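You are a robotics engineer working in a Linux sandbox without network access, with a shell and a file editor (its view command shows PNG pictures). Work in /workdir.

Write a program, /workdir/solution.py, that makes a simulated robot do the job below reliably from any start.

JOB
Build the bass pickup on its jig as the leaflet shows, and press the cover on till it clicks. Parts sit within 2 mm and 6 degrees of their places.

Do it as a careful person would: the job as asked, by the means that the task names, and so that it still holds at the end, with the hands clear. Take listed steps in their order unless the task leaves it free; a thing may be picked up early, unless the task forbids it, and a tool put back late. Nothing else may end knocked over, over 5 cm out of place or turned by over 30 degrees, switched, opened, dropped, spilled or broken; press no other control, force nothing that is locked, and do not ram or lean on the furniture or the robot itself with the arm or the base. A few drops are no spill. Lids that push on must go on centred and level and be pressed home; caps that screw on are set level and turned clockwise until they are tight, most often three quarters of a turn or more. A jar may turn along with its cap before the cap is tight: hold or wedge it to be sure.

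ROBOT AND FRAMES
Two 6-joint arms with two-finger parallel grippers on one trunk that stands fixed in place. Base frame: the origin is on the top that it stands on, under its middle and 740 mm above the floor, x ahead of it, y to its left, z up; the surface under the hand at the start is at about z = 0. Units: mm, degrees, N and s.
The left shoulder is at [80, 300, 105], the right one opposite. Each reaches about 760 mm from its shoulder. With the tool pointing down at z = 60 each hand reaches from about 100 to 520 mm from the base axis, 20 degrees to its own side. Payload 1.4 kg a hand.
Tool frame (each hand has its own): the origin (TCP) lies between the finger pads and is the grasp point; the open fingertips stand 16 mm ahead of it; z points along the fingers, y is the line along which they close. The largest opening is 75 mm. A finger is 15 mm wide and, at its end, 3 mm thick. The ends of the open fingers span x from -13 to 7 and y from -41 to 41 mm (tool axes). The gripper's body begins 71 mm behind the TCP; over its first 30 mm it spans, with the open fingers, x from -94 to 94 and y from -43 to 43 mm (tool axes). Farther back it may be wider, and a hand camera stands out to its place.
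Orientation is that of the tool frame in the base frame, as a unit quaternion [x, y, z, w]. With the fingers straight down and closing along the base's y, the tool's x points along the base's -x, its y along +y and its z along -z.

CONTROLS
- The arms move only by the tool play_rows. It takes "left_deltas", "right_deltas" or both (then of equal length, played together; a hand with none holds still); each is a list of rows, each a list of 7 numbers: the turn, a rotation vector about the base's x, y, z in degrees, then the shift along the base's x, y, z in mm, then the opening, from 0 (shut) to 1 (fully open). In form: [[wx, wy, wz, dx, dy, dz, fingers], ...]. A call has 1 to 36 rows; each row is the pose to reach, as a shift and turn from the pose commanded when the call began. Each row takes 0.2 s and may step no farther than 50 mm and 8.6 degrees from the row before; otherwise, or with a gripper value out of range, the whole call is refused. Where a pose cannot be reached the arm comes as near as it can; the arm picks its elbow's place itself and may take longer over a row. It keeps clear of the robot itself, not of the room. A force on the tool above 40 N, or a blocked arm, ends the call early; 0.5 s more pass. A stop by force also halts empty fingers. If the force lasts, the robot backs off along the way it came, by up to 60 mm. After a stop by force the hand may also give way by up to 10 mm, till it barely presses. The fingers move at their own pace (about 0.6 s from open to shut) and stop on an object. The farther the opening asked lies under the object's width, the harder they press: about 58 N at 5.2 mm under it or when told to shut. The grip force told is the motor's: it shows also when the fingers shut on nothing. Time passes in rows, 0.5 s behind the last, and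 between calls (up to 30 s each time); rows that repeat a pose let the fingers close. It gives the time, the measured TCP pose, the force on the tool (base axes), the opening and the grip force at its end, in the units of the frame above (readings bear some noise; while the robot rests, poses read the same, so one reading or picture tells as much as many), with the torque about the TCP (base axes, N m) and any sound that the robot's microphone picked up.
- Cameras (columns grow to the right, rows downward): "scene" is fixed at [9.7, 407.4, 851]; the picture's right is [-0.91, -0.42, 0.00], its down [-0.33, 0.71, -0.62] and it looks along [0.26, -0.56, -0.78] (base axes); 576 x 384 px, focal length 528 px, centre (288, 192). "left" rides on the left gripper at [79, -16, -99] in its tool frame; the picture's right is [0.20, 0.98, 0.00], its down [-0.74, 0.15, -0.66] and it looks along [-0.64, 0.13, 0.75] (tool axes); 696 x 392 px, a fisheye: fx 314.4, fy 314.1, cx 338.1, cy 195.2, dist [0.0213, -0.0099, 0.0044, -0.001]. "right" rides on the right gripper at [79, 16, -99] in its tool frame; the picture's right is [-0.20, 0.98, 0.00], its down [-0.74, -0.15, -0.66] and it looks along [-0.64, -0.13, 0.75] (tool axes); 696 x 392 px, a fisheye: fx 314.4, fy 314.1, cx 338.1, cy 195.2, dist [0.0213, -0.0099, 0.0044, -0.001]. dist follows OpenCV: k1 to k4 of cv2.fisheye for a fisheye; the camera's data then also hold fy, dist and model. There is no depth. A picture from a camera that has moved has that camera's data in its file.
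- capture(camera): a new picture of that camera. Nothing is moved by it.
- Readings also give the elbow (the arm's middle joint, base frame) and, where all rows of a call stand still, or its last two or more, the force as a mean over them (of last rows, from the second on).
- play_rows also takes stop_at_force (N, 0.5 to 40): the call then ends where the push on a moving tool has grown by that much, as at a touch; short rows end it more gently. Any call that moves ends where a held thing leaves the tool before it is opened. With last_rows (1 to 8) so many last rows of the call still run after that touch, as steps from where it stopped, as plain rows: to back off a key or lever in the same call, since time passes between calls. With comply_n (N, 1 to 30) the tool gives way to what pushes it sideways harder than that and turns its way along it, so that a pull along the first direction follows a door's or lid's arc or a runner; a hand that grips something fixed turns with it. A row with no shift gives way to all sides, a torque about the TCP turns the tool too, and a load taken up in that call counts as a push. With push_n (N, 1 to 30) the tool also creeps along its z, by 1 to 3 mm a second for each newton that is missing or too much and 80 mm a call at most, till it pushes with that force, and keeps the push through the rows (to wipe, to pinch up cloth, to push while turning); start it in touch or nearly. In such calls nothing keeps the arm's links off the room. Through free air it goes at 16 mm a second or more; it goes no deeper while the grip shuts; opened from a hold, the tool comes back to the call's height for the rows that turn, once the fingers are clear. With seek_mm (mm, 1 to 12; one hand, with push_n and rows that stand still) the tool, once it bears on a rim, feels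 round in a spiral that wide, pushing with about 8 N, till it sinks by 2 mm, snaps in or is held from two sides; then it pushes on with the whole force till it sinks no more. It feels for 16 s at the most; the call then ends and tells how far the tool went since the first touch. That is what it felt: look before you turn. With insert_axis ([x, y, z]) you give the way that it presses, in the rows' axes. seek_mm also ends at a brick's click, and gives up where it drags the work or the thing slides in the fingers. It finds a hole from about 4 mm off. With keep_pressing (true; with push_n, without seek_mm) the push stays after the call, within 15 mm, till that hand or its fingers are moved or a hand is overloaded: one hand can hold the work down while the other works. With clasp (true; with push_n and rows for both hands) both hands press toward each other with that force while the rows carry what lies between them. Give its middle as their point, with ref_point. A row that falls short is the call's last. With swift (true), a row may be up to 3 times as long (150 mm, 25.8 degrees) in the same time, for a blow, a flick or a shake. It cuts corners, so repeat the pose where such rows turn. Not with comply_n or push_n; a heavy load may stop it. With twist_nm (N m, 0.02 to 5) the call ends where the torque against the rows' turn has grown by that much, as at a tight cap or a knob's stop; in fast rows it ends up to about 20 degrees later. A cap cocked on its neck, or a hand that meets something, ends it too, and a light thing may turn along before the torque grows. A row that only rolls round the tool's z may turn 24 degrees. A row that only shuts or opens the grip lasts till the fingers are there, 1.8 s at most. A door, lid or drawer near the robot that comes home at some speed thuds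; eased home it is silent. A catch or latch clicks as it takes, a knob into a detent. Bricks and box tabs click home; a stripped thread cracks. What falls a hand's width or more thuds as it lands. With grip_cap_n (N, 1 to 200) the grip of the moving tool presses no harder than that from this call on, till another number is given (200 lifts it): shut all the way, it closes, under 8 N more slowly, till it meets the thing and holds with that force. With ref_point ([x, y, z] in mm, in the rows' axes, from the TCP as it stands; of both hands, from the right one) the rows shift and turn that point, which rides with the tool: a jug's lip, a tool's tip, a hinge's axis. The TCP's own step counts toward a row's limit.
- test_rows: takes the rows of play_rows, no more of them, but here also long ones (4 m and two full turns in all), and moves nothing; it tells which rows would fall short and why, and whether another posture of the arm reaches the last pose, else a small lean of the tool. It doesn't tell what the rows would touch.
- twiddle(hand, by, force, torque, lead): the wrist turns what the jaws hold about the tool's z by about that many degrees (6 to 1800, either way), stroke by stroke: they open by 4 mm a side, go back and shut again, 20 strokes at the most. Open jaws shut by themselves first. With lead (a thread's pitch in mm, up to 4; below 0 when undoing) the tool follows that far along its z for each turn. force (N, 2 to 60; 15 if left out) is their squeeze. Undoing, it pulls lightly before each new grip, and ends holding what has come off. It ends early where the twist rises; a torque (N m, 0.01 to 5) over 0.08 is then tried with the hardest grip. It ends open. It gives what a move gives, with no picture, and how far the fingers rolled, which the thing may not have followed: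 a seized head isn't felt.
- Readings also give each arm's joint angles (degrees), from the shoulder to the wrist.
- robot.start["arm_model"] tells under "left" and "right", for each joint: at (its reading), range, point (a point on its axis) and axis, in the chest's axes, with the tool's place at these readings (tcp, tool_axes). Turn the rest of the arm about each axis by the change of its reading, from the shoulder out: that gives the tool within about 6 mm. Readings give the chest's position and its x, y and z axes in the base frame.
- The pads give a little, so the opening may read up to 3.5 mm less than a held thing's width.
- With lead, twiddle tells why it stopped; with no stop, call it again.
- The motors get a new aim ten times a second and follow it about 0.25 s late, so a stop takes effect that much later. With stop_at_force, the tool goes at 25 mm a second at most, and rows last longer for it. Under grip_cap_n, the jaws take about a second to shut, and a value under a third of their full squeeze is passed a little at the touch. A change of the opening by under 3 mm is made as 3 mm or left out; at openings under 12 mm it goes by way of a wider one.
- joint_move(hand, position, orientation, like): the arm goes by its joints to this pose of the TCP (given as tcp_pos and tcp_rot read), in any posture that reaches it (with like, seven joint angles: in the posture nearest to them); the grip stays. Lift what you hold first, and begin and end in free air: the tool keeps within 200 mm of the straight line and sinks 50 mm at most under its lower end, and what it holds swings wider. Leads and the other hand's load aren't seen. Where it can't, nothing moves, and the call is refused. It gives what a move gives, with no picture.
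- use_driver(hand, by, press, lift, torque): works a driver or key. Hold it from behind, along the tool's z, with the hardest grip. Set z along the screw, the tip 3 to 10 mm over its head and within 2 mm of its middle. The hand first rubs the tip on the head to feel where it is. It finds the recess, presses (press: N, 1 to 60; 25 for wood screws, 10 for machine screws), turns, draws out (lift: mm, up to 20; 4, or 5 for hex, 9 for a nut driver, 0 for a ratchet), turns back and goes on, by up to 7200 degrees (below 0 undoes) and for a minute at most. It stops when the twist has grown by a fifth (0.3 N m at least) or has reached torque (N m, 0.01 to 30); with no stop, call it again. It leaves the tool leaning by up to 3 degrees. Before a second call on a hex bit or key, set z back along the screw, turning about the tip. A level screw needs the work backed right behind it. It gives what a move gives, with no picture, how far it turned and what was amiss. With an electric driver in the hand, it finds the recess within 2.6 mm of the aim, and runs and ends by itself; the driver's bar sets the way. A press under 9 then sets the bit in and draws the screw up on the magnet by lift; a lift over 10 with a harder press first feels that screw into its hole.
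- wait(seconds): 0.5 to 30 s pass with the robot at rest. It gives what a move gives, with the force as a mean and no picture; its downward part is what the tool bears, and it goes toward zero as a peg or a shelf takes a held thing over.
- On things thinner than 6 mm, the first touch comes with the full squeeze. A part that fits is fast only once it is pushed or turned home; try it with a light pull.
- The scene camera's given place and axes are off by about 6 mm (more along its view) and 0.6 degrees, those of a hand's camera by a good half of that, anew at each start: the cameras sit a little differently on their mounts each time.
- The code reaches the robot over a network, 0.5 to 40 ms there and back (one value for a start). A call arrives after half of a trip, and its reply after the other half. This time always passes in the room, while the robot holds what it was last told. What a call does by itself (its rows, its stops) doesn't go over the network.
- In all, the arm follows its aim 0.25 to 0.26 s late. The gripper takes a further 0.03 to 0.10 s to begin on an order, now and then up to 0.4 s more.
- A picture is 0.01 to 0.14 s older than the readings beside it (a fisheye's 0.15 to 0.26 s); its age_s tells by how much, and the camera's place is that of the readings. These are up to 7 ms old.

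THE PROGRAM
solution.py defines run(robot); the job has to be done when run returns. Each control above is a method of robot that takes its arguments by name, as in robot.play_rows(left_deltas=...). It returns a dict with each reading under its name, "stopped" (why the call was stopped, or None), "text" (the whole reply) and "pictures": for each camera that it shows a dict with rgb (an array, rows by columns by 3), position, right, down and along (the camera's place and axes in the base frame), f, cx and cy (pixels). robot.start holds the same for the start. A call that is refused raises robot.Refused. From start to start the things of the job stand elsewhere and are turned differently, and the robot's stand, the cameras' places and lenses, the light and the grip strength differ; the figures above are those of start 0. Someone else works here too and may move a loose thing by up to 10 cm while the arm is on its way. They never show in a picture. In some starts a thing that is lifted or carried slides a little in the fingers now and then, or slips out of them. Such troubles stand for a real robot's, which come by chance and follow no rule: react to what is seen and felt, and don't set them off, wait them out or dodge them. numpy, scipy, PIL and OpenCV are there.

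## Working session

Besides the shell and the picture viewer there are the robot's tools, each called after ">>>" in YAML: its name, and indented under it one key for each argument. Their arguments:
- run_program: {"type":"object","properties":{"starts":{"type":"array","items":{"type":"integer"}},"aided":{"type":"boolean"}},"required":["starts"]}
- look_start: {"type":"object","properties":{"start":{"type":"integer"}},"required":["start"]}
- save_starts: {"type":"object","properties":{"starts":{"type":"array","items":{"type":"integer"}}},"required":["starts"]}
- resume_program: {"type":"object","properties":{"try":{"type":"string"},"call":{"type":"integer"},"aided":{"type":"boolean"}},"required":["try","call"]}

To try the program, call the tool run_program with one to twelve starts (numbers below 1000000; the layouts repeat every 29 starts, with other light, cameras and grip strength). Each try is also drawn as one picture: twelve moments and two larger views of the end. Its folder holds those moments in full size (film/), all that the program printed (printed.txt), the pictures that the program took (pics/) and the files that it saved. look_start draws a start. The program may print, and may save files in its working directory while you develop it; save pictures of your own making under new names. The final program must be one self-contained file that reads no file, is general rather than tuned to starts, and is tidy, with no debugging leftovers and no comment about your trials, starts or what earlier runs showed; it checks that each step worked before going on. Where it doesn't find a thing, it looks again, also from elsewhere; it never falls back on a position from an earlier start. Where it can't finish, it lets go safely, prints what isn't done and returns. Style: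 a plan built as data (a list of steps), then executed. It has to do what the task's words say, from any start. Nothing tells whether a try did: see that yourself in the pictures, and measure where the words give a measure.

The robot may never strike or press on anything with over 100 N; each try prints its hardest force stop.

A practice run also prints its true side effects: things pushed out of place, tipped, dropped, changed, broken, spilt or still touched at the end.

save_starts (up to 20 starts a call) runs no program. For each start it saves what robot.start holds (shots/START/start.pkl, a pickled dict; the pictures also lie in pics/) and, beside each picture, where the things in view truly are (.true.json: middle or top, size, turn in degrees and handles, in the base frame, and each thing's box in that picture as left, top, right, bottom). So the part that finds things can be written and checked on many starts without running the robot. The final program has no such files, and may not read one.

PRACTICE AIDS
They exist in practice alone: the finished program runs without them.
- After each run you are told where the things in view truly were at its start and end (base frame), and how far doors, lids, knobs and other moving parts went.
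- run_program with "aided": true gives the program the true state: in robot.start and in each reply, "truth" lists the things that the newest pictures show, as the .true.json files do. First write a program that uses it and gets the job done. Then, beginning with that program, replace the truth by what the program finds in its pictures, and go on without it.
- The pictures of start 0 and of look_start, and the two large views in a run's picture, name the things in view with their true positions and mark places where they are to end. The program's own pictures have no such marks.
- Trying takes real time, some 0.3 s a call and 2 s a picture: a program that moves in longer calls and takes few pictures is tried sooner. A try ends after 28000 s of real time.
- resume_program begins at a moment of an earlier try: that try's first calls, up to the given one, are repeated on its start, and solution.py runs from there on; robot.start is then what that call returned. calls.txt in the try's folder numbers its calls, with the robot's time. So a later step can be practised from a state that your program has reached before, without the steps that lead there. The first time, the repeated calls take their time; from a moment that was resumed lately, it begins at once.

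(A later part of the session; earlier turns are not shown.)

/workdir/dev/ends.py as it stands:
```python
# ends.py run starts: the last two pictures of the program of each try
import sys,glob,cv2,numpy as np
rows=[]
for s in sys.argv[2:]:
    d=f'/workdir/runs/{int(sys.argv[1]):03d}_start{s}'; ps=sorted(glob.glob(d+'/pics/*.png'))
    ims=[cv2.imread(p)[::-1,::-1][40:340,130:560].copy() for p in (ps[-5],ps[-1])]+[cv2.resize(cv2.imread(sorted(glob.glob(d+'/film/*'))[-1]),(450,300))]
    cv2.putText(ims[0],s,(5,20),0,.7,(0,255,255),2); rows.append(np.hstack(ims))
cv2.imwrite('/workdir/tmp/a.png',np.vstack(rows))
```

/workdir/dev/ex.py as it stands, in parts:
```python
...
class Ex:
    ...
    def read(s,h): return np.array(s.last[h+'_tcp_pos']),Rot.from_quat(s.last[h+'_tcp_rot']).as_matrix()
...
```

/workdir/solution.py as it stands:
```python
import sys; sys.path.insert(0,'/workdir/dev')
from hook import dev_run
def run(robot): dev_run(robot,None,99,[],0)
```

```bash
cd /workdir && cat build.sh && diff -r src_030 src | head -300
```

```text
#!/bin/bash
# build.sh final | build.sh [checkpoint|-] [stop]: joins the sources; the development build runs them through dev/hook.py
cd /workdir; cat src/[0-9]*.py > dev/lib.py
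if [ "$1" = final ]; then cp dev/lib.py solution.py; else
ck=None; [ -n "$1" ] && [ "$1" != - ] && ck="'/workdir/runs/$1.pkl'"
printf "import sys; sys.path.insert(0,'/workdir/dev')\nfrom hook import dev_run\ndef run(robot): dev_run(robot,$ck,${2:-99},[${3}],${4:-0})\n" > solution.py; fi
python3 -c "import sys; sys.path.insert(0,'dev'); import hook"
diff -r src_030/30_pictures.py src/30_pictures.py
192,193c192,193
<     def coloured(self, colours, unseen):
<         """The share of the plain surface in sight that has one of these colours."""
---
>     def coloured(self, colours, unseen, brightness=0):
>         """The share of the plain surface in sight that has one of these colours and at least this brightness."""
197c197,198
<         return np.isin(self.view.colour_at(self.view.pixels(apply(self.C, skin))), colours).mean()
---
>         at = self.view.index(self.view.pixels(apply(self.C, skin)))
>         return np.mean(np.isin(self.view.colours[at], colours) & (self.view.light[at].mean(1) >= brightness))
diff -r src_030/40_filter.py src/40_filter.py
99,100c99,100
<     def allows(self, q):
<         return q is not None and (q > self.limits[:, 0]).all() and (q < self.limits[:, 1]).all()
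---
>     def allows(self, q, spare):
>         return q is not None and (q > self.limits[:, 0] + spare).all() and (q < self.limits[:, 1] - spare).all()
diff -r src_030/50_bench.py src/50_bench.py
52c52,53
<         self.holder, self.built, self.seen, self.fit = None, False, None, None
---
>         self.holder, self.seen, self.fit = None, None, None
>         self.built = self.sits = False    # it has been put in its seat; it has been seen to sit there
300c301
<         elif fit.share < .85 and (thing.kind.fixed or distance < 300):
---
>         elif fit.share < .85 and not thing.sits and (thing.kind.fixed or distance < 300):
311a313,318
> 
>     def plugs(self, thing, arm, view):
>         """Whether the picture shows the bright end of this pole piece, and not the dark of an empty hole."""
>         C = inv(arm.camera) @ thing.T
>         fit = Fit(view, thing.shape, C, self.blockers(arm, C, thing.shape, thing))
>         return fit.coloured(POLE.colours + (CREAM,), 0, brightness=.1) > .6
diff -r src_030/60_hand.py src/60_hand.py
115c115
<         return np.linalg.norm((point - self.chain.foot)[:2])
---
>         return np.linalg.norm((point - self.chain.foot)[..., :2], axis=-1)
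121c121
<     def reaches(self, T):
---
>     def reaches(self, T, spare=0.):
124c124
<         return self.chain.allows(q) and self.chain.allows(q + self.errors[self.ZERO])
---
>         return self.chain.allows(q, spare * DEG) and self.chain.allows(q + self.errors[self.ZERO], spare * DEG)
133a134,139
>     def off_shoulder(self, T):
>         """T, moved outward if the fingers would come close to the arm's own shoulder."""
>         points = hand_points(OPEN)
>         nearest = self.distance(apply(T, points[points[:, 0] < 20])).min()
>         return flat(*unit((T[:3, 3] - self.chain.foot)[:2]) * max(70 - nearest, 0)) @ T
> 
155c161
<         A, B = (self.within_reach(raised(P, max(height - P[2, 3], 0))) for P in (self.tool, T))
---
>         A, B = (self.within_reach(self.off_shoulder(raised(P, max(height - P[2, 3], 0)))) for P in (self.tool, T))
166a173
>         T = self.off_shoulder(T)
diff -r src_030/70_builder.py src/70_builder.py
73,74c73,77
<     def twins(self, thing, hand, held, seat):
<         """The twin poses in which the hand can set down a part held like this, each with the tool's pose."""
---
>     def twins(self, thing, hand, held, seat, spare):
>         """The twin poses in which the hand can set down a part held like this, each with the tool's pose.
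> 
>         A plan asks for some degrees and a little room to spare, as the part never sits in the fingers quite as planned.
>         """
78,79c81,82
<             if low[2, 2] < -.55 and abs(hand.twist(low)) < 125 and hand.reaches(high) and hand.reaches(low):
<                 if self.bench.clearance(low, thing.breadth(held) + 6, thing) > 1:
---
>             if low[2, 2] < -.55 and abs(hand.twist(low)) < 125 and all(hand.reaches(T, spare) for T in (high, low)):
>                 if self.bench.clearance(low, thing.breadth(held) + 6, thing) > 1 + spare / 4:
101c104
<             for _, goal in itertools.islice(self.twins(thing, hand, inv(square), seat), int(room > .5)):
---
>             for _, goal in itertools.islice(self.twins(thing, hand, inv(square), seat, 1.5), int(room > .5)):
162,164c165,168
<         self.work = {}              # the jig and the parts built so far, by name
<         self.clue = np.zeros(3)     # where something was last taken or lost
<         self.slipped_near_work = False    # whether a pole piece has
---
>         self.work = {}                    # the jig and the parts built so far, by name
>         self.begun = set()                # the names of the parts that have been gone for
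>         self.clue = np.zeros(3)           # where something was last taken or lost
>         self.slipped_near_work = False    # whether a pole piece has, and so may have dropped into a hole
288c292
<         twins = self.planner.twins(thing, thing.holder, thing.T, seat)
---
>         twins = self.planner.twins(thing, thing.holder, thing.T, seat, -1.5)
421c425
<         """Presses down on a place with the shut fingertips, up to a force or until a sound is heard."""
---
>         """Presses on a place with the shut fingertips, up to a force or until a sound. Gives the height they got to."""
431a436
>         height = (hand.tool - tool)[2, 3] + T[2, 3] + 8
432a438
>         return height
436,443c442,448
<         for again in (False, True):
<             if thing.kind is POLE:
<                 self.bench.tie(thing, seat.base, seat.place @ twin, spread(.3, (.2, .2, 2)))
<             if again:
<                 self.overlook(hand, seat.at()[:3, 3])
<             view = self.look(hand)
<             if thing.kind is POLE:
<                 thing.seen = self.bench.track(thing, hand, view) and thing.fit.coloured(POLE.colours + (CREAM,), 0) > .6
---
>         if thing.kind is POLE:
>             return self.sunk(thing, seat, hand)
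>         height, lean = (4.2, 6) if thing.kind is COVER else (1.5, 2.5)
>         for side in range(3):
>             if side:
>                 self.overlook(hand, seat.at()[:3, 3], side - 1)
>             self.look(hand)
445,447c450
<             height, lean = (4.2, 6) if thing.kind is COVER else (1.5, 2.5)
<             high = off[5] > height
<             if thing.seen and not high and np.hypot(*off[3:5]) < 1.5 and np.linalg.norm(off[:3]) < lean * DEG:
---
>             if thing.seen and off[5] < height and np.hypot(*off[3:5]) < 1.5 and np.linalg.norm(off[:3]) < lean * DEG:
449,450c452,469
<             if thing.seen and high and not again and thing.kind is POLE:
<                 self.press(hand, raised(thing.T, thing.shape.size[2]), 15)
---
>         return False
> 
>     def sunk(self, thing, seat, hand):
>         """Whether a pole piece fills its hole. One that stands high, or is too faint to measure, is pressed and felt."""
>         length = POLE.shape.size[2]
>         for side in range(2):
>             self.bench.tie(thing, seat.base, seat.place, spread(.3, (.2, .2, 2)))
>             if side:
>                 self.overlook(hand, seat.at()[:3, 3], side)
>             view = self.look(hand)
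>             measured = self.bench.track(thing, hand, view)
>             if self.bench.plugs(thing, hand, view):
>                 if measured and (thing.T - seat.at())[2, 3] < 1.5:
>                     return True
>                 if -3.7 < self.press(hand, raised(thing.T, length), 12) - seat.at(length)[2, 3] < 1:
>                     self.bench.tie(thing, seat.base, seat.place, spread(.3, .3))
>                     return True
>         self.bench.forget(thing)
454c473
<         """Whether a pole piece that slipped from the fingers has dropped into this seat."""
---
>         """Whether a pole piece has got into this seat unnoticed."""
455a475
>         self.overlook(hand, thing.middle)
458,462c478
<         self.overlook(hand, thing.middle)
<         if self.seated(thing, seat, hand, np.eye(4)):
<             return True
<         self.bench.forget(thing)
<         return False
---
>         return self.sunk(thing, seat, hand)
492c508
<         if kind is POLE and self.slipped_near_work and not strays and self.filled(seat):
---
>         if kind is POLE and (self.slipped_near_work or name in self.begun) and not strays and self.filled(seat):
493a510
>         self.begun.add(name)
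499c516
<                 thing.built = self.seated(thing, seat, *outcome)
---
>                 thing.built = thing.sits = self.seated(thing, seat, *outcome)
```

```bash
cd /workdir && python3 - <<'E'
p='src/70_builder.py'
s=open(p).read()
s=s.replace('"""Whether a pole piece fills its hole. One that stands high, or is too faint to measure, is pressed and felt."""','"""Whether a pole piece fills its hole. If it stands high or is too faint to measure, it is pressed home."""')
open(p,'w').write(s)
E
awk 'length>120{print FILENAME": "FNR}' src/*.py; ./build.sh - 99; cat solution.py; cat dev/hook.py | head -120; ls; ls runs | tail -30
```

```text
import sys; sys.path.insert(0,'/workdir/dev')
from hook import dev_run
def run(robot): dev_run(robot,None,99,[],0)
# development wrapper: logs, drawn views and checkpoints round the real program
import sys,pickle,os,time,re,traceback
from viz import *
import lib
class Rec:
    def __init__(s,r): s.r=r; s.start=r.start; s.Refused=r.Refused; s.log=[]; s.last={}
    def __getattr__(s,n):
        def f(**kw):
            r=s.last=getattr(s.r,n)(**kw); s.log.append((n,kw,{k:v for k,v in r.items() if k not in('pictures','truth')}))
            if r.get('heard') or r.get('stopped'): note('  HEARD',r.get('heard'),'STOP',r.get('stopped'),[round(np.linalg.norm(r[h+'_ft_force']),1) for h in('left','right')])
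            for k in r:
                if 'out of reach' in k: note('  SHORT',str(r[k])[:90])
                if 'fall short' in k: note('  TEST',len(kw.get('left_deltas') or kw['right_deltas']),str(r[k])[:90])
            return r
        return f
LOG=None; CUR=None; CHAOS=(); SEED=0
def note(*a):
    global LOG
    LOG=LOG or open('dev.txt','w'); print(CUR.n if CUR else 0,*a,file=LOG,flush=True)
def err(A,B):
    t=twist_of(inv(A)@B); return np.r_[t[3:],t[:3]/DEG].round(1)
class P(pickle.Pickler):
    def persistent_id(s,o): return ('kind',o.name) if isinstance(o,Kind) else ('shape',next((k.name for k in KINDS if k.shape is o),None)) if isinstance(o,Shape) else ('robot',0) if isinstance(o,Rec) else ('none',0) if isinstance(o,Fit) else None
class U(pickle.Unpickler):
    def persistent_load(s,p):
        k=next((k for k in KINDS if k.name==p[1]),None); return {'kind':k,'shape':k and k.shape,'robot':s.robot,'none':None}[p[0]]
def load(path,robot=None):
    u=U(open(path,'rb')); u.robot=robot; d=u.load()
    for t in d['bench'].things: t.seen=None
    return d
class X(Builder):
    base=0; step=0; truth=None; slipped_near_work=False; begun=set()
    def press(s,h,T,*a):
        z=super().press(h,T,*a); note('  PRESSED',round(z,1),'aimed',round(T[2,3],1)); return z
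    def save(s,name):
        d={k:v for k,v in s.__dict__.items() if k not in('shots',)}; d['base']=s.n; P(open(name+'.pkl','wb')).dump(d)
    @property
    def now(s): return next((r['time'] for _,_,r in s.robot.log[::-1] if 'time' in r),s.robot.start.get('time'))
    @property
    def n(s): return s.base+len(s.robot.log)
    def look(s,h):
        if s.n>s.__dict__.get('n0',s.n)+420: raise TimeoutError('step too long')
        t0=time.process_time(); before=set(s.bench.things); import io; b=io.BytesIO(); P(b).dump({k:v for k,v in s.__dict__.items() if k!='shots'})
        v=super().look(h); r=s.robot.last; s.truth=r.get('truth'); p=r['pictures'][h.side]
        fits=[t for t in s.bench.things if t.fit is not None and t.fit.view is v]
        cv2.imwrite(f'v{s.n:03d}.jpg',draw(p['rgb'],[t.fit for t in fits],2,text=f'{s.n}')[...,::-1],[1,88])
        import gzip; pickle.dump(dict(n=s.n,pic=p,side=h.side,truth=s.truth,state=b.getvalue()),gzip.open(f's{s.n:03d}.pkl','wb',1))
        one=lambda t:f"{t.kind.name[:4]}@{t.middle[0]:.0f},{t.middle[1]:.0f},{t.middle[2]:.0f}"+(f"t{tilt(t.T):.0f}" if tilt(t.T)>2 else '')
        note(f'  look {h.side[0]} {time.process_time()-t0:.1f}s',' '.join(f"{'*' if t.holder else ''}{t.kind.name[:2]}{t.fit.share*100:.0f}{'' if t.seen else '!' if t.seen is False else '?'}" for t in fits),*['+'+one(t) for t in s.bench.things if t not in before],*['-'+one(t) for t in before if t not in s.bench.things])
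        return v
    def true(s,kind,near):
        L=[t for t in s.truth or [] if kind.name[-3:] in t['name'] and 'leaf' not in t['name'] and 'bridge' not in t['name']]
        return [(t['centre'],t['yaw'],t['tilt']) for t in sorted(L,key=lambda t:np.linalg.norm(t['centre']-near))[:1]]
    def take(s,t,g):
        note(f'TAKE {t.kind.name} {t.middle.round()} t{tilt(t.T):.0f} {g.hand.side} r{g.hand.distance(t.middle):.0f} grip',g.grip[:3,3].round(),(rotvec(g.grip@DOWN)/DEG).round(),g.opening)
        super().take(t,g); note('  held w',g.hand.width,err(inv(g.grip),t.T))
    def lower(s,t,seat,twin,aside,till,*a):
        h=t.holder; tr=[]; f=h.follow
        def follow(*a,**k): f(*a,**k); tr.append(np.r_[(inv(seat.at())@h.tool@t.T@inv(twin))[:3,3],h.lag])
        h.follow=follow
        try: z=super().lower(t,seat,twin,aside,till,*a)
        finally: del h.follow
        note('  lower',aside,' '.join('%.1f,%.1f,%.1f/%.0f'%tuple(x) for x in tr),'F',h.force[2]); return z
    def put(s,t,seat,twin):
        note('PUT',t.kind.name,'on',seat.base.kind.name if seat.base else seat.at()[:2,3])
        if seat.base and s.step in CHAOS and s.step not in s.__dict__.setdefault('dropped',[]):
            s.dropped.append(s.step); h=t.holder; dice=np.random.default_rng(int(abs(h.read[0,3])*1000)+s.step+SEED)
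            def send(control,rows,**o):
                del h.send; k=int(dice.integers(1,max(len(rows)-1,2))); w=min((h.width+9)/OPEN,1)
                rows=[r[:6]+[w] if i>=k else r for i,r in enumerate(rows)][:k+3]; r=h.send(control,rows,**o)
                for x in s.hands: x.note(r)
                h.aim=h.read; h.opening=0; h.play([h.aim]*4); s.lastdrop=t.kind; note('DROP',t.kind.name,k,len(rows)); raise Mishap('dropped on purpose')
            h.send=send
        return super().put(t,seat,twin)
    def seated(s,t,seat,h,twin):
        ok=super().seated(t,seat,h,twin); note('  SEATED' if ok else '  NOT SEATED',t.seen,t.fit and round(t.fit.share,2),err(seat.at()@twin,t.T),s.true(t.kind,t.middle)); return ok
    def recover(s):
        s.save(f'r{s.n}'); note('RECOVER',f't{s.now}'); super().recover(); k=s.__dict__.pop('lastdrop',None)
        if k: note('LANDED',k.name,s.true(k,s.clue),'found',[(t.middle.round().tolist(),round(tilt(t.T))) for t in s.bench.all(k,k.fallen) if t.loose and np.linalg.norm(t.middle-s.clue)<130])
    def carry_out(s,action,args):
        s.n0=s.n; s.save(f'c{s.n}'); note('STEP',s.step,action,args[:1],f't{s.now}')
        try:
            if s.__dict__.pop('resume_recover',0):
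                try: s.recover()
                except Mishap as m: note('PRINT','Trying again:',m)
            super().carry_out(action,args)
        except (Failure,KeyError) as e:
            if not CHAOS: raise
            note('PRINT','Trying again: FAILED',e)
        s.step+=1
        if action=='survey': note(describe(s.bench))
def find_ck(start):
    import glob
    best=[]
    for d in sorted(glob.glob('/workdir/runs/*/dev.txt'))[::-1][:60]:
        for p in glob.glob(d[:-7]+'[cr][0-9]*.pkl'):
            H=load(p)['hands']; e=[np.linalg.norm((h.read@h.mounts[-1])[:3,3]-start['pictures'][h.side]['position']) for h in H if h.mounts and h.side in start.get('pictures',{})]
            if 'left_tcp_pos' in start: e.append(max(np.linalg.norm(h.read[:3,3]-start[h.side+'_tcp_pos']) for h in H))
            best.append((min(e+[99])+.01*('/r' in p[14:]),p))
        if best and min(best)[0]<.25: break
    note('RESUME',min(best),list(start),start.get('time'))
    return min(best)[1]
def dev_run(robot,ck=None,stop=99,chaos=(),seed=0):
    global CUR,CHAOS,SEED
    if not ck and robot.start.get('time',1)>0: ck=find_ck(robot.start); print(ck[14:])
    CHAOS,SEED=chaos,seed
    robot=Rec(robot); x=X(robot) if not ck else X.__new__(X)
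    if ck:
        x.__dict__.update(load(ck,robot)); x.resume_recover='/r' in ck[14:]
    CUR=x; plan=make_plan()[x.step:stop]; t0=time.time()
    def pr(*a): note('PRINT',*a); ('Trying' in str(a[0])) or print(x.n,*[str(v)[:60] for v in a])
    lib.print=pr; lib.Builder=lambda r:x; lib.make_plan=lambda:plan
    try: lib.run(robot)
    except Exception as e: note('CRASH',traceback.format_exc().replace('\n',' | ')); print('CRASH',repr(e)[:80])
    finally: pickle.dump(robot.log,open('log.pkl','wb')); note('END',round(time.time()-t0),'s real')
build.sh
dev
pics
runs
shots
solution.py
src
src_020
src_029
src_030
start0
tmp
030_start110
030_start111
030_start112
031_start104
031_start105
031_start107
032_start113
032_start114
032_start115
032_start116
032_start117
032_start118
032_start119
032_start120
032_start121
032_start133
032_start134
032_start136
033_start117
033_start122
033_start123
033_start124
033_start125
033_start126
033_start127
033_start128
033_start129
033_start130
033_start134
033_start136
```

>>> run_program:
  starts: [126,140,141,142,143,144,145,146]
  aided: true

```text
start 126: the program ran to its end; ended at 730 s after 610 calls; force stops 0; side effects: none; picture: runs/034_start126/film.png
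truly, at the start (base frame, mm): brass base plate middle [223.0, 195.0, 12.0], turned -131.0 degrees; alnico bar middle [358.0, 135.0, 18.0], turned -90.0 degrees; wound coil middle [239.0, -46.0, 6.0], turned -177.0 degrees; wound coil middle [451.0, -115.0, 6.0], turned -9.0 degrees; pole piece middle [239.0, 62.0, 11.0], turned 153.0 degrees; pole piece middle [216.0, 9.0, 11.0], turned 42.0 degrees; pole piece middle [454.0, -160.0, 11.0], turned -80.0 degrees; pole piece middle [413.0, -38.0, 11.0], turned 139.0 degrees; pole piece middle [457.0, -219.0, 11.0], turned -15.0 degrees; pole piece middle [302.0, -106.0, 20.0], turned -132.0 degrees; pole piece middle [191.0, -126.0, 11.0], turned -25.0 degrees; pole piece middle [331.0, -230.0, 11.0], turned -167.0 degrees; pickup cover middle [447.0, 122.0, 11.0], turned 58.0 degrees; knurled post nut middle [398.0, -385.0, 5.0], turned 90.0 degrees; knurled post nut middle [458.0, -385.0, 5.0], turned 90.0 degrees; brass saddle middle [318.0, -385.0, 8.0], turned -79.0 degrees
truly, at the end (base frame, mm): brass base plate middle [328.0, -50.0, 29.0], turned 90.0 degrees; wound coil middle [343.0, -50.0, 35.0], turned -90.0 degrees; wound coil middle [313.0, -50.0, 35.0], turned 90.0 degrees; pole piece middle [342.0, -22.0, 34.0], turned 111.0 degrees; pole piece middle [343.0, -41.0, 34.0], turned 32.0 degrees; pole piece middle [313.0, -41.0, 34.0], turned -49.0 degrees; pole piece middle [343.0, -79.0, 34.0], turned 141.0 degrees; pole piece middle [313.0, -79.0, 34.0], turned 10.0 degrees; pole piece middle [343.0, -60.0, 34.0], turned -115.0 degrees; pole piece middle [313.0, -22.0, 34.0], turned -33.0 degrees; pole piece middle [313.0, -60.0, 34.0], turned -135.0 degrees; pickup cover middle [328.0,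 -50.0, 33.0], turned -90.0 degrees; brass saddle middle [258.0, -445.0, 8.0], turned -84.0 degrees; brass saddle middle [258.0, -385.0, 8.0], turned -99.0 degrees; brass saddle middle [318.0, -445.0, 8.0], turned -94.0 degrees; brass saddle middle [318.0, -385.0, 8.0], turned -79.0 degrees
610 The pickup is built and its cover has clicked.

start 140: the program ran to its end; ended at 769 s after 663 calls; force stops 0; side effects: none; picture: runs/034_start140/film.png
truly, at the start (base frame, mm): brass base plate middle [274.0, 224.0, 12.0], turned 146.0 degrees; alnico bar middle [358.0, 135.0, 18.0], turned -90.0 degrees; wound coil middle [426.0, -215.0, 6.0], turned 178.0 degrees; wound coil middle [459.0, -10.0, 6.0], turned -126.0 degrees; pole piece middle [304.0, 22.0, 20.0], turned -90.0 degrees; pole piece middle [335.0, -162.0, 11.0], turned -179.0 degrees; pole piece middle [308.0, -347.0, 11.0], turned 104.0 degrees; pole piece middle [356.0, -95.0, 20.0], turned 61.0 degrees; pole piece middle [401.0, -131.0, 11.0], turned 64.0 degrees; pole piece middle [401.0, 38.0, 11.0], turned -146.0 degrees; pole piece middle [162.0, -99.0, 11.0], turned 18.0 degrees; pole piece middle [412.0, -283.0, 11.0], turned 9.0 degrees; pickup cover middle [163.0, 10.0, 11.0], turned -33.0 degrees; knurled post nut middle [398.0, -385.0, 5.0], turned 90.0 degrees; knurled post nut middle [458.0, -385.0, 5.0], turned 90.0 degrees; brass saddle middle [318.0, -385.0, 8.0], turned -79.0 degrees
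truly, at the end (base frame, mm): brass base plate middle [328.0, -50.0, 29.0], turned 90.0 degrees; alnico bar middle [328.0, -51.0, 26.0], turned -90.0 degrees; wound coil middle [343.0, -51.0, 35.0], turned -90.0 degrees; wound coil middle [313.0, -51.0, 35.0], turned -90.0 degrees; pole piece middle [313.0, -60.0, 34.0], turned -19.0 degrees; pole piece middle [343.0, -22.0, 34.0], turned -163.0 degrees; pole piece middle [343.0, -79.0, 34.0], turned 155.0 degrees; pole piece middle [313.0, -79.0, 34.0], turned 59.0 degrees; pole piece middle [313.0, -22.0, 34.0], turned 81.0 degrees; pole piece middle [313.0, -41.0, 34.0], turned -123.0 degrees; pole piece middle [343.0, -41.0, 34.0], turned 6.0 degrees; pole piece middle [343.0, -60.0, 34.0], turned 43.0 degrees; pickup cover middle [328.0, -50.0, 33.0], turned -90.0 degrees; brass saddle middle [258.0, -445.0, 8.0], turned -84.0 degrees; brass saddle middle [258.0, -385.0, 8.0], turned -99.0 degrees; brass saddle middle [318.0, -445.0, 8.0], turned -94.0 degrees
663 The pickup is built and its cover has clicked.

start 141: the program ran to its end; ended at 691 s after 603 calls; force stops 0; side effects: none; picture: runs/034_start141/film.png
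truly, at the start (base frame, mm): brass base plate middle [393.0, 247.0, 20.0], turned -111.0 degrees; alnico bar middle [358.0, 390.0, 18.0], turned -91.0 degrees; wound coil middle [387.0, 286.0, 6.0], turned 166.0 degrees; wound coil middle [159.0, 202.0, 6.0], turned 78.0 degrees; pole piece middle [506.0, 33.0, 11.0], turned -74.0 degrees; pole piece middle [511.0, 307.0, 11.0], turned 148.0 degrees; pole piece middle [244.0, 230.0, 11.0], turned 56.0 degrees; pole piece middle [366.0, 86.0, 11.0], turned -35.0 degrees; pole piece middle [236.0, 163.0, 11.0], turned 69.0 degrees; pole piece middle [425.0, -33.0, 11.0], turned -27.0 degrees; pickup cover middle [329.0, 528.0, 11.0], turned -65.0 degrees; bridge bar middle [438.0, -195.0, 5.0], turned -90.0 degrees; brass saddle middle [318.0, -195.0, 8.0], turned -94.0 degrees; red bass body middle [383.0, -474.0, 32.0], turned -90.0 degrees; knurled post nut middle [398.0, -135.0, 5.0], turned 90.0 degrees; knurled post nut middle [458.0, -135.0, 5.0], turned 90.0 degrees
truly, at the end (base frame, mm): brass base plate middle [328.0, 200.0, 29.0], turned 90.0 degrees; wound coil middle [314.0, 200.0, 35.0], turned 90.0 degrees; wound coil middle [343.0, 200.0, 35.0], turned 90.0 degrees; pole piece middle [314.0, 229.0, 34.0], turned -126.0 degrees; pole piece middle [313.0, 191.0, 34.0], turned -45.0 degrees; pole piece middle [344.0, 229.0, 34.0], turned 42.0 degrees; pole piece middle [343.0, 191.0, 34.0], turned 62.0 degrees; pole piece middle [313.0, 171.0, 34.0], turned -149.0 degrees; pole piece middle [343.0, 172.0, 34.0], turned -34.0 degrees; pole piece middle [343.0, 210.0, 34.0], turned 95.0 degrees; pole piece middle [314.0, 210.0, 34.0], turned -99.0 degrees; pickup cover middle [328.0, 200.0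, 33.0], turned -89.0 degrees; red bass body middle [383.0, -474.0, 32.0], turned -90.0 degrees; brass saddle middle [318.0, -195.0, 8.0], turned -94.0 degrees; brass saddle middle [258.0, -135.0, 8.0], turned -99.0 degrees; bridge bar middle [438.0, -195.0, 5.0], turned -90.0 degrees
603 The pickup is built and its cover has clicked.

start 142: the program ran to its end; ended at 620 s after 565 calls; force stops 0; side effects: none; picture: runs/034_start142/film.png
truly, at the start (base frame, mm): brass base plate middle [211.0, 54.0, 23.0], turned 113.0 degrees; alnico bar middle [330.0, 343.0, 8.0], turned -85.0 degrees; wound coil middle [195.0, -48.0, 6.0], turned -62.0 degrees; wound coil middle [219.0, 63.0, 6.0], turned -5.0 degrees; pole piece middle [401.0, 222.0, 11.0], turned 73.0 degrees; pole piece middle [414.0, 14.0, 11.0], turned -176.0 degrees; pole piece middle [237.0, 239.0, 11.0], turned -116.0 degrees; pole piece middle [146.0, 192.0, 11.0], turned -147.0 degrees; pole piece middle [251.0, -136.0, 11.0], turned -119.0 degrees; pole piece middle [401.0, 81.0, 11.0], turned -99.0 degrees; pole piece middle [427.0, -74.0, 11.0], turned 141.0 degrees; pole piece middle [197.0, 203.0, 11.0], turned -103.0 degrees; pickup cover middle [458.0, 416.0, 11.0], turned 60.0 degrees; bridge bar middle [438.0, -245.0, 5.0], turned -90.0 degrees; brass saddle middle [318.0, -245.0, 8.0], turned -94.0 degrees; knurled post nut middle [398.0, -185.0, 5.0], turned 90.0 degrees
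truly, at the end (base frame, mm): brass base plate middle [328.0, 150.0, 29.0], turned 90.0 degrees; wound coil middle [342.0, 150.0, 35.0], turned -90.0 degrees; wound coil middle [313.0, 150.0, 35.0], turned -90.0 degrees; pole piece middle [313.0, 141.0, 34.0], turned 59.0 degrees; pole piece middle [343.0, 122.0, 34.0], turned 123.0 degrees; pole piece middle [313.0, 160.0, 34.0], turned -127.0 degrees; pole piece middle [343.0, 141.0, 34.0], turned -157.0 degrees; pole piece middle [343.0, 179.0, 34.0], turned -168.0 degrees; pole piece middle [313.0, 122.0, 34.0], turned -101.0 degrees; pole piece middle [343.0, 160.0, 34.0], turned 153.0 degrees; pole piece middle [313.0, 179.0, 34.0], turned -101.0 degrees; pickup cover middle [328.0, 150.0, 33.0], turned -90.0 degrees; brass saddle middle [258.0, -245.0, 8.0], turned -84.0 degrees; red bass body middle [383.0, -524.0, 32.0], turned -90.0 degrees; brass saddle middle [318.0, -245.0, 8.0], turned -94.0 degrees; brass saddle middle [258.0, -185.0, 8.0], turned -99.0 degrees
565 The pickup is built and its cover has clicked.

start 143: the program ran to its end; ended at 715 s after 605 calls; force stops 0; side effects: none; picture: runs/034_start143/film.png
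truly, at the start (base frame, mm): brass base plate middle [273.0, 91.0, 24.0], turned -21.0 degrees; alnico bar middle [358.0, 135.0, 18.0], turned -90.0 degrees; wound coil middle [142.0, -105.0, 6.0], turned 158.0 degrees; wound coil middle [469.0, -212.0, 6.0], turned -83.0 degrees; pole piece middle [310.0, -158.0, 11.0], turned 116.0 degrees; pole piece middle [232.0, -27.0, 11.0], turned -86.0 degrees; pole piece middle [354.0, -182.0, 11.0], turned -160.0 degrees; pole piece middle [291.0, -74.0, 20.0], turned -124.0 degrees; pole piece middle [447.0, 27.0, 11.0], turned 143.0 degrees; pole piece middle [155.0, -13.0, 11.0], turned 136.0 degrees; pole piece middle [213.0, -55.0, 11.0], turned 108.0 degrees; pole piece middle [402.0, -145.0, 11.0], turned -81.0 degrees; pickup cover middle [444.0, 232.0, 11.0], turned -149.0 degrees; knurled post nut middle [398.0, -385.0, 5.0], turned 90.0 degrees; knurled post nut middle [458.0, -385.0, 5.0], turned 90.0 degrees; brass saddle middle [318.0, -385.0, 8.0], turned -79.0 degrees
truly, at the end (base frame, mm): brass base plate middle [328.0, -50.0, 29.0], turned -90.0 degrees; wound coil middle [313.0, -50.0, 35.0], turned -90.0 degrees; wound coil middle [343.0, -51.0, 35.0], turned -90.0 degrees; pole piece middle [313.0, -59.0, 34.0], turned 100.0 degrees; pole piece middle [313.0, -41.0, 34.0], turned -90.0 degrees; pole piece middle [343.0, -60.0, 34.0], turned -152.0 degrees; pole piece middle [313.0, -22.0, 34.0], turned -109.0 degrees; pole piece middle [343.0, -41.0, 34.0], turned -77.0 degrees; pole piece middle [343.0, -22.0, 34.0], turned 112.0 degrees; pole piece middle [313.0, -78.0, 34.0], turned 98.0 degrees; pole piece middle [343.0, -79.0, 34.0], turned -76.0 degrees; pickup cover middle [328.0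, -50.0, 33.0], turned 89.0 degrees; brass saddle middle [258.0, -445.0, 8.0], turned -84.0 degrees; brass saddle middle [258.0, -385.0, 8.0], turned -99.0 degrees; brass saddle middle [318.0, -445.0, 8.0], turned -94.0 degrees; brass saddle middle [318.0, -385.0, 8.0], turned -79.0 degrees
605 The pickup is built and its cover has clicked.

start 144: the program ran to its end; ended at 628 s after 550 calls; force stops 0; side effects: none; picture: runs/034_start144/film.png
truly, at the start (base frame, mm): brass base plate middle [398.0, 49.0, 15.0], turned -176.0 degrees; alnico bar middle [358.0, 135.0, 18.0], turned -90.0 degrees; wound coil middle [189.0, -129.0, 6.0], turned -34.0 degrees; wound coil middle [198.0, -32.0, 6.0], turned 3.0 degrees; pole piece middle [504.0, -140.0, 11.0], turned -86.0 degrees; pole piece middle [410.0, -149.0, 11.0], turned 25.0 degrees; pole piece middle [443.0, -54.0, 11.0], turned -26.0 degrees; pole piece middle [227.0, -72.0, 11.0], turned 100.0 degrees; pole piece middle [474.0, -197.0, 11.0], turned 97.0 degrees; pole piece middle [400.0, -225.0, 11.0], turned -32.0 degrees; pole piece middle [361.0, -166.0, 11.0], turned -57.0 degrees; pole piece middle [119.0, -139.0, 11.0], turned -56.0 degrees; pickup cover middle [128.0, 83.0, 11.0], turned -98.0 degrees; knurled post nut middle [398.0, -385.0, 5.0], turned 90.0 degrees; knurled post nut middle [458.0, -385.0, 5.0], turned 90.0 degrees; brass saddle middle [318.0, -385.0, 8.0], turned -79.0 degrees
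truly, at the end (base frame, mm): brass base plate middle [328.0, -50.0, 29.0], turned 90.0 degrees; alnico bar middle [328.0, -50.0, 26.0], turned -90.0 degrees; wound coil middle [313.0, -50.0, 35.0], turned 90.0 degrees; wound coil middle [343.0, -50.0, 35.0], turned 90.0 degrees; pole piece middle [313.0, -41.0, 34.0], turned 50.0 degrees; pole piece middle [343.0, -60.0, 34.0], turned -101.0 degrees; pole piece middle [343.0, -41.0, 34.0], turned 90.0 degrees; pole piece middle [313.0, -79.0, 34.0], turned 77.0 degrees; pole piece middle [343.0, -79.0, 34.0], turned -43.0 degrees; pole piece middle [313.0, -60.0, 34.0], turned -71.0 degrees; pickup cover middle [328.0, -50.0, 33.0], turned -90.0 degrees; brass saddle middle [258.0, -445.0, 8.0], turned -84.0 degrees; brass saddle middle [258.0, -385.0, 8.0], turned -99.0 degrees; brass saddle middle [318.0, -445.0, 8.0], turned -94.0 degrees; brass saddle middle [318.0, -385.0, 8.0], turned -79.0 degrees; knurled post nut middle [398.0, -385.0, 5.0], turned 90.0 degrees
550 The pickup is built and its cover has clicked.

start 145: the program ran to its end; ended at 759 s after 648 calls; force stops 0; side effects: none; picture: runs/034_start145/film.png
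truly, at the start (base frame, mm): brass base plate middle [246.0, 12.0, 15.0], turned -169.0 degrees; alnico bar middle [358.0, 151.0, 18.0], turned -91.0 degrees; wound coil middle [107.0, -56.0, 6.0], turned -55.0 degrees; wound coil middle [172.0, -227.0, 6.0], turned 179.0 degrees; pole piece middle [346.0, -345.0, 11.0], turned -29.0 degrees; pole piece middle [490.0, -22.0, 11.0], turned 120.0 degrees; pole piece middle [292.0, -137.0, 11.0], turned 124.0 degrees; pole piece middle [405.0, -265.0, 11.0], turned 37.0 degrees; pole piece middle [448.0, -141.0, 11.0], turned 33.0 degrees; pole piece middle [475.0, 72.0, 11.0], turned -123.0 degrees; pole piece middle [394.0, -106.0, 11.0], turned 8.0 degrees; pole piece middle [360.0, -68.0, 20.0], turned 128.0 degrees; pickup cover middle [483.0, 166.0, 11.0], turned -74.0 degrees; knurled post nut middle [398.0, -385.0, 5.0], turned 90.0 degrees; knurled post nut middle [458.0, -385.0, 5.0], turned 90.0 degrees; brass saddle middle [318.0, -385.0, 8.0], turned -79.0 degrees
truly, at the end (base frame, mm): brass base plate middle [328.0, -50.0, 29.0], turned -90.0 degrees; wound coil middle [313.0, -51.0, 35.0], turned -90.0 degrees; wound coil middle [343.0, -50.0, 35.0], turned -90.0 degrees; pole piece middle [343.0, -21.0, 34.0], turned 32.0 degrees; pole piece middle [313.0, -22.0, 34.0], turned 131.0 degrees; pole piece middle [313.0, -79.0, 34.0], turned 138.0 degrees; pole piece middle [342.0, -41.0, 34.0], turned 65.0 degrees; pole piece middle [343.0, -79.0, 34.0], turned 49.0 degrees; pole piece middle [343.0, -60.0, 34.0], turned -145.0 degrees; pole piece middle [313.0, -41.0, 34.0], turned 24.0 degrees; pole piece middle [313.0, -60.0, 34.0], turned 136.0 degrees; pickup cover middle [328.0, -50.0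, 33.0], turned -90.0 degrees; brass saddle middle [258.0, -445.0, 8.0], turned -84.0 degrees; brass saddle middle [258.0, -385.0, 8.0], turned -99.0 degrees; brass saddle middle [318.0, -445.0, 8.0], turned -94.0 degrees; brass saddle middle [318.0, -385.0, 8.0], turned -79.0 degrees
648 The pickup is built and its cover has clicked.

start 146: the program ran to its end; ended at 671 s after 596 calls; force stops 0; side effects: none; picture: runs/034_start146/film.png
truly, at the start (base frame, mm): brass base plate middle [210.0, -174.0, 19.0], turned -84.0 degrees; alnico bar middle [358.0, 35.0, 18.0], turned -90.0 degrees; wound coil middle [185.0, -193.0, 6.0], turned -4.0 degrees; wound coil middle [414.0, -186.0, 6.0], turned 156.0 degrees; pole piece middle [389.0, -362.0, 11.0], turned 153.0 degrees; pole piece middle [457.0, -71.0, 11.0], turned 144.0 degrees; pole piece middle [420.0, -21.0, 11.0], turned 159.0 degrees; pole piece middle [354.0, -257.0, 11.0], turned 114.0 degrees; pole piece middle [385.0, -236.0, 11.0], turned -27.0 degrees; pole piece middle [276.0, -228.0, 11.0], turned -128.0 degrees; pole piece middle [342.0, -322.0, 11.0], turned -151.0 degrees; pole piece middle [268.0, -194.0, 11.0], turned -6.0 degrees; pickup cover middle [302.0, 157.0, 11.0], turned 22.0 degrees; knurled post nut middle [398.0, -485.0, 5.0], turned 90.0 degrees; knurled post nut middle [458.0, -485.0, 5.0], turned 90.0 degrees; brass saddle middle [318.0, -485.0, 8.0], turned -79.0 degrees
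truly, at the end (base frame, mm): brass base plate middle [328.0, -150.0, 29.0], turned -90.0 degrees; wound coil middle [343.0, -150.0, 35.0], turned 90.0 degrees; wound coil middle [313.0, -151.0, 35.0], turned -90.0 degrees; pole piece middle [343.0, -179.0, 34.0], turned -173.0 degrees; pole piece middle [313.0, -179.0, 34.0], turned 138.0 degrees; pole piece middle [313.0, -160.0, 34.0], turned -10.0 degrees; pole piece middle [313.0, -141.0, 34.0], turned -102.0 degrees; pickup cover middle [328.0, -150.0, 33.0], turned 90.0 degrees; brass saddle middle [258.0, -485.0, 8.0], turned -99.0 degrees; brass saddle middle [258.0, -545.0, 8.0], turned -84.0 degrees; brass saddle middle [318.0, -485.0, 8.0], turned -79.0 degrees; brass saddle middle [318.0, -545.0, 8.0], turned -94.0 degrees; knurled post nut middle [398.0, -485.0, 5.0], turned 90.0 degrees; bridge bar middle [438.0, -545.0, 5.0], turned -90.0 degrees; knurled post nut middle [458.0, -485.0, 5.0], turned 90.0 degrees; red bass body middle [383.0, -824.0, 32.0], turned -90.0 degrees
596 The pickup is built and its cover has clicked.
```

```bash
cd /workdir && python3 dev/rep.py 034 | cut -c1-260; grep -H "PRESSED\|NOT SEATED" runs/034_*/dev.txt | cut -c1-160; python3 dev/ends.py 034 126 140 141 142 143 144 145 146
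```

```text
034_start126  [38] poR308~ [73] baL193t5+ baL339+ coR309+ coR429+ [224] poR437+ poR308+ poR344+ poL297+ poR216+ poR414+ poR276+ poR401+ [551] coL425+ snap@8.5 DONE 610c 828s
034_start140  [38] poL371~ poR358~ [114] baL230 <133 left arm stopped held thing left tool; comma> baL324t14+ baL343+ coR492+ coR373+ [292] poR298+ poL355+ poL432+ poR378+ poR305+ poR227+ poR347+ poR248+ [609] coR329+ snap@11.3 DONE 663c 883s
034_start141  [36] [36] baL334+ baL311+ coL133+ coL325+ [207] poL367+ poL192+ poL217+ poL448+ poL299+ poL515 <408 fingers don't get round pole piece.> poL515+ poL488+ poL363+ [549] coL355+ snap@12.1 DONE 603c 811s
034_start142  [38] [38] baL295+ baL275+ coL291+ coL379+ [192] poL410+ poL354+ poL191+ poL173+ poL460+ poL144+ poL530+ poL482+ [506] coL415+ snap@19.3 DONE 565c 736s
034_start143  [38] poR316~ [77] baL293t21+ baL337+ coR207+ coR410+ [232] poR299+ poR317+ poR279+ poR283+ poR367+ poR308+ poL471+ poR298+ [546] coL385+ snap@19.9 DONE 605c 816s
034_start144  [38] [38] baL435t6+ baL356+ coR308+ coR223+ [190] poR344+ poR469+ poR291+ poR397+ poR365+ poR489+ poR176+ poR444+ [495] coR389+ snap@20.1 DONE 550c 741s
034_start145  [38] poR375~ [73] baR358t5+ baL324 <121 bar can't be set down as it is held.>~ baR334+ coR244+ coR129+ [257] poR279+ poR300+ poR382+ poR507+ poR415+ poL464+ poR343+ poR288+ [587] coL433+ snap@12.5 DONE 648c 834s
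034_start146  [38] [38] baR191t9+ baR444+ coR370+ coR160+ [192] poR231+ poR226+ poR330+ poR296+ poR455+ poR452+ poR284+ poR336+ [502] coL283 <521 cover can't be set down as it is held.>~ coR270+ snap@20.3 DONE 596c 811s
runs/034_start126/dev.txt:609   PRESSED 43.0 aimed 46.5
runs/034_start140/dev.txt:383   PRESSED 42.5 aimed 44.9
runs/034_start140/dev.txt:662   PRESSED 42.8 aimed 46.1
runs/034_start141/dev.txt:464   PRESSED 43.7 aimed 45.0
runs/034_start141/dev.txt:602   PRESSED 42.9 aimed 46.2
runs/034_start142/dev.txt:564   PRESSED 42.9 aimed 46.3
runs/034_start143/dev.txt:604   PRESSED 41.4 aimed 46.0
runs/034_start144/dev.txt:549   PRESSED 43.2 aimed 45.9
runs/034_start145/dev.txt:340   PRESSED 43.3 aimed 44.9
runs/034_start145/dev.txt:647   PRESSED 42.8 aimed 46.0
runs/034_start146/dev.txt:595   PRESSED 43.5 aimed 46.2
```

View /workdir/tmp/a.png

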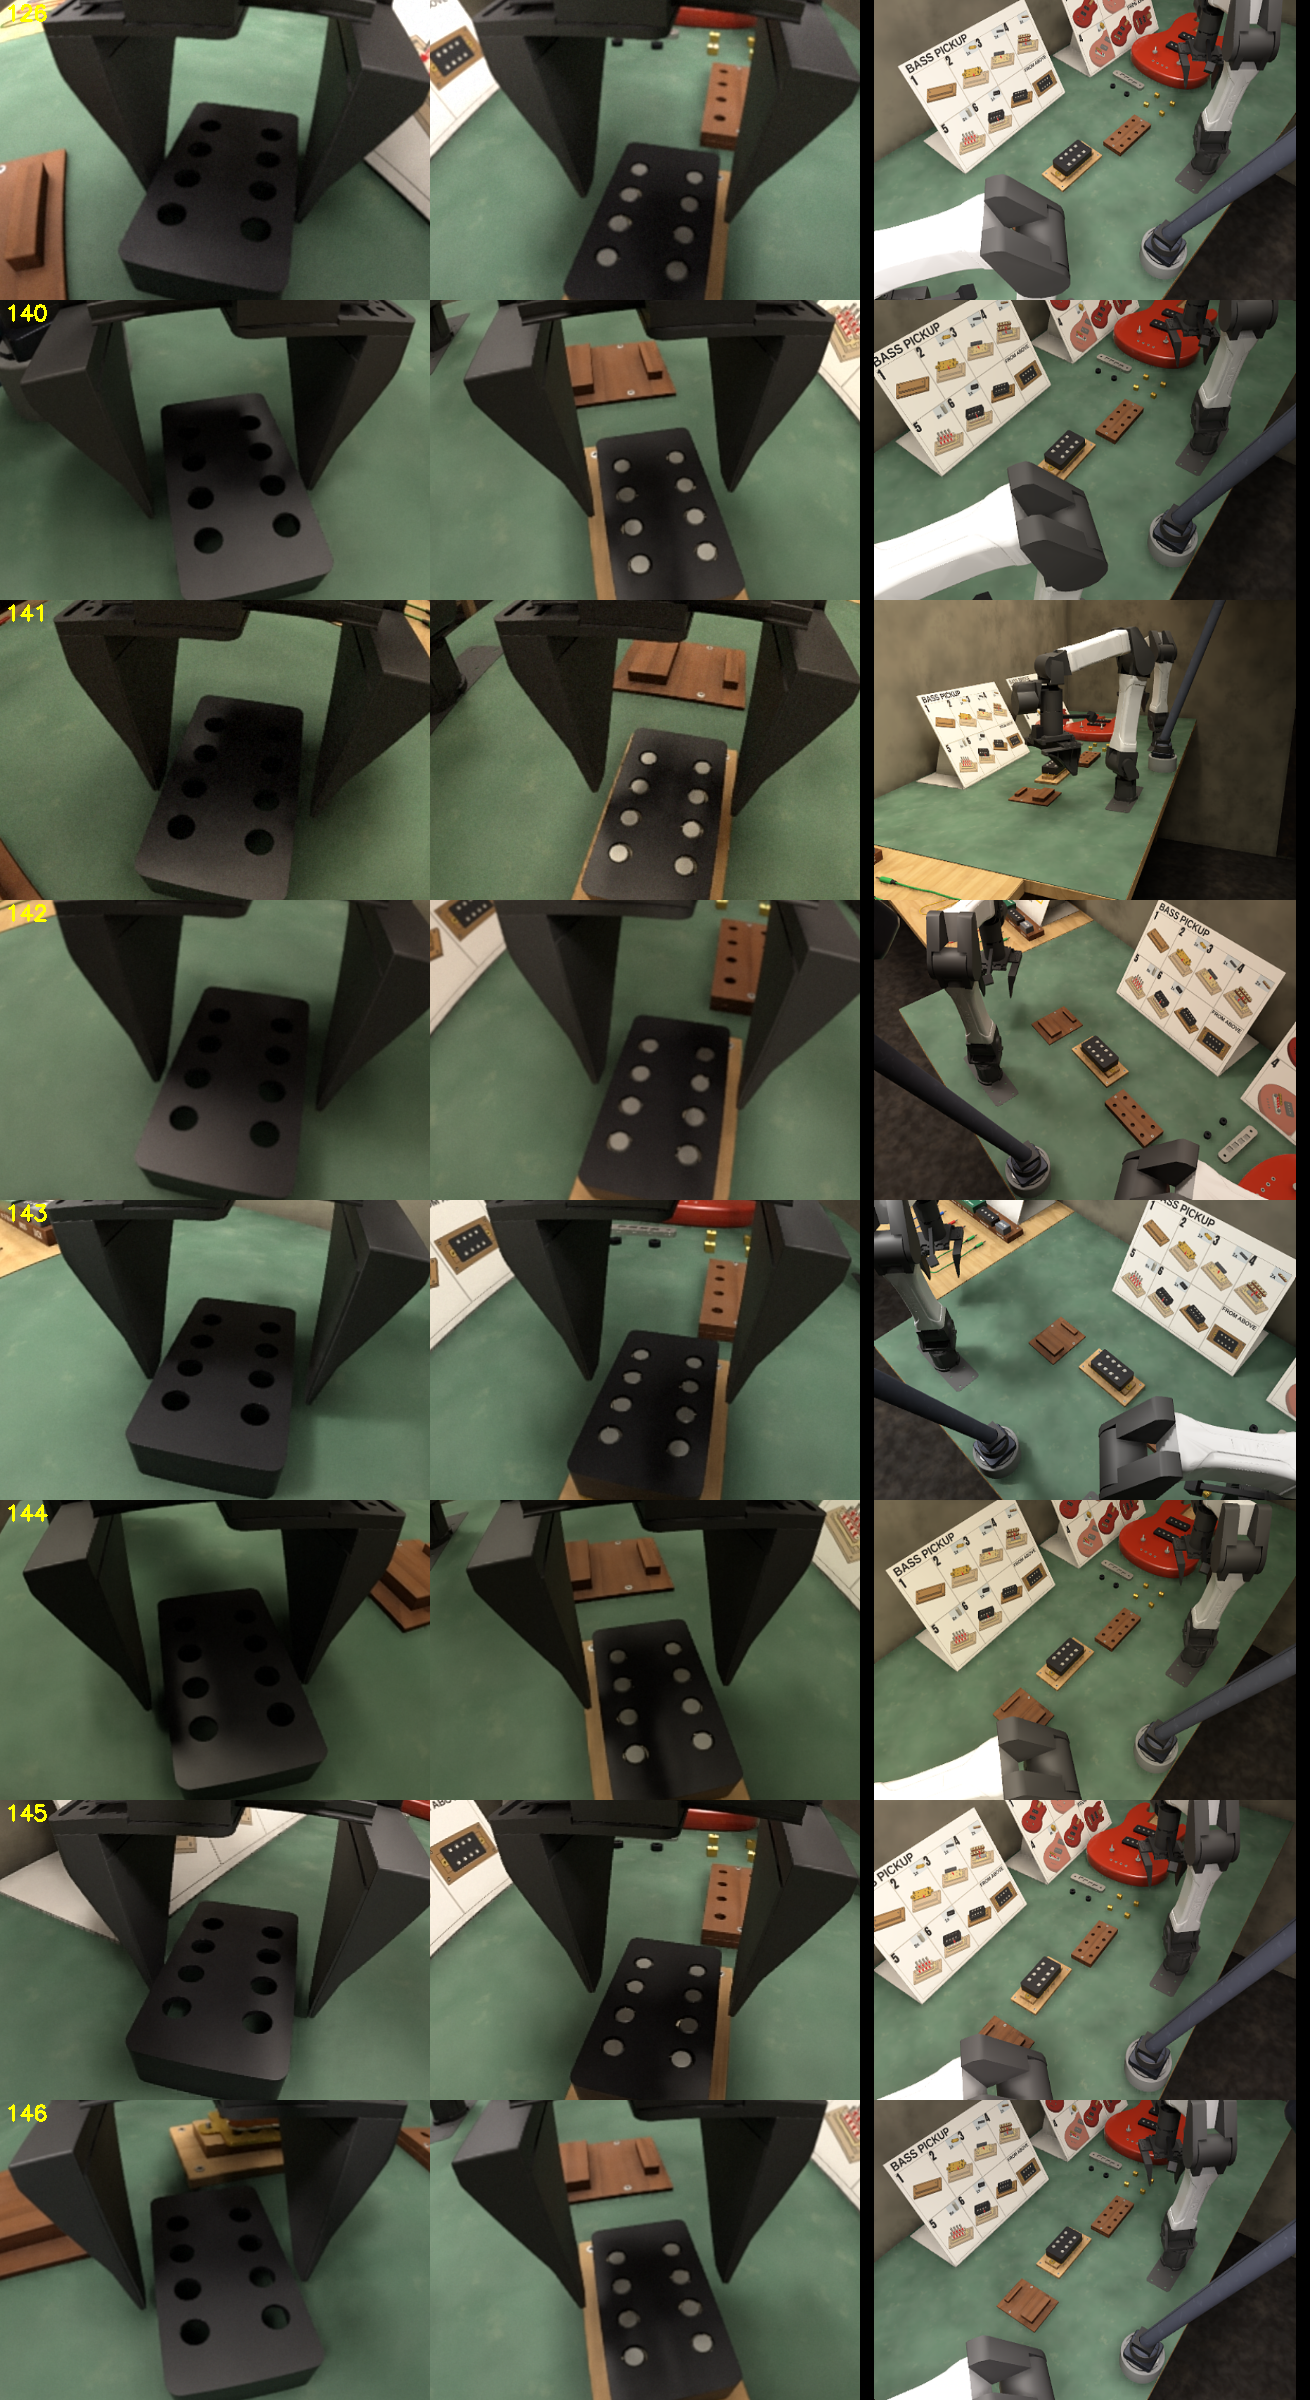

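```bash
cd /workdir && rm -rf src_034 && cp -r src src_034 && ./build.sh - 99 7,10,12 5 && cat solution.py
```

```text
import sys; sys.path.insert(0,'/workdir/dev')
from hook import dev_run
def run(robot): dev_run(robot,None,99,[7,10,12],5)
```

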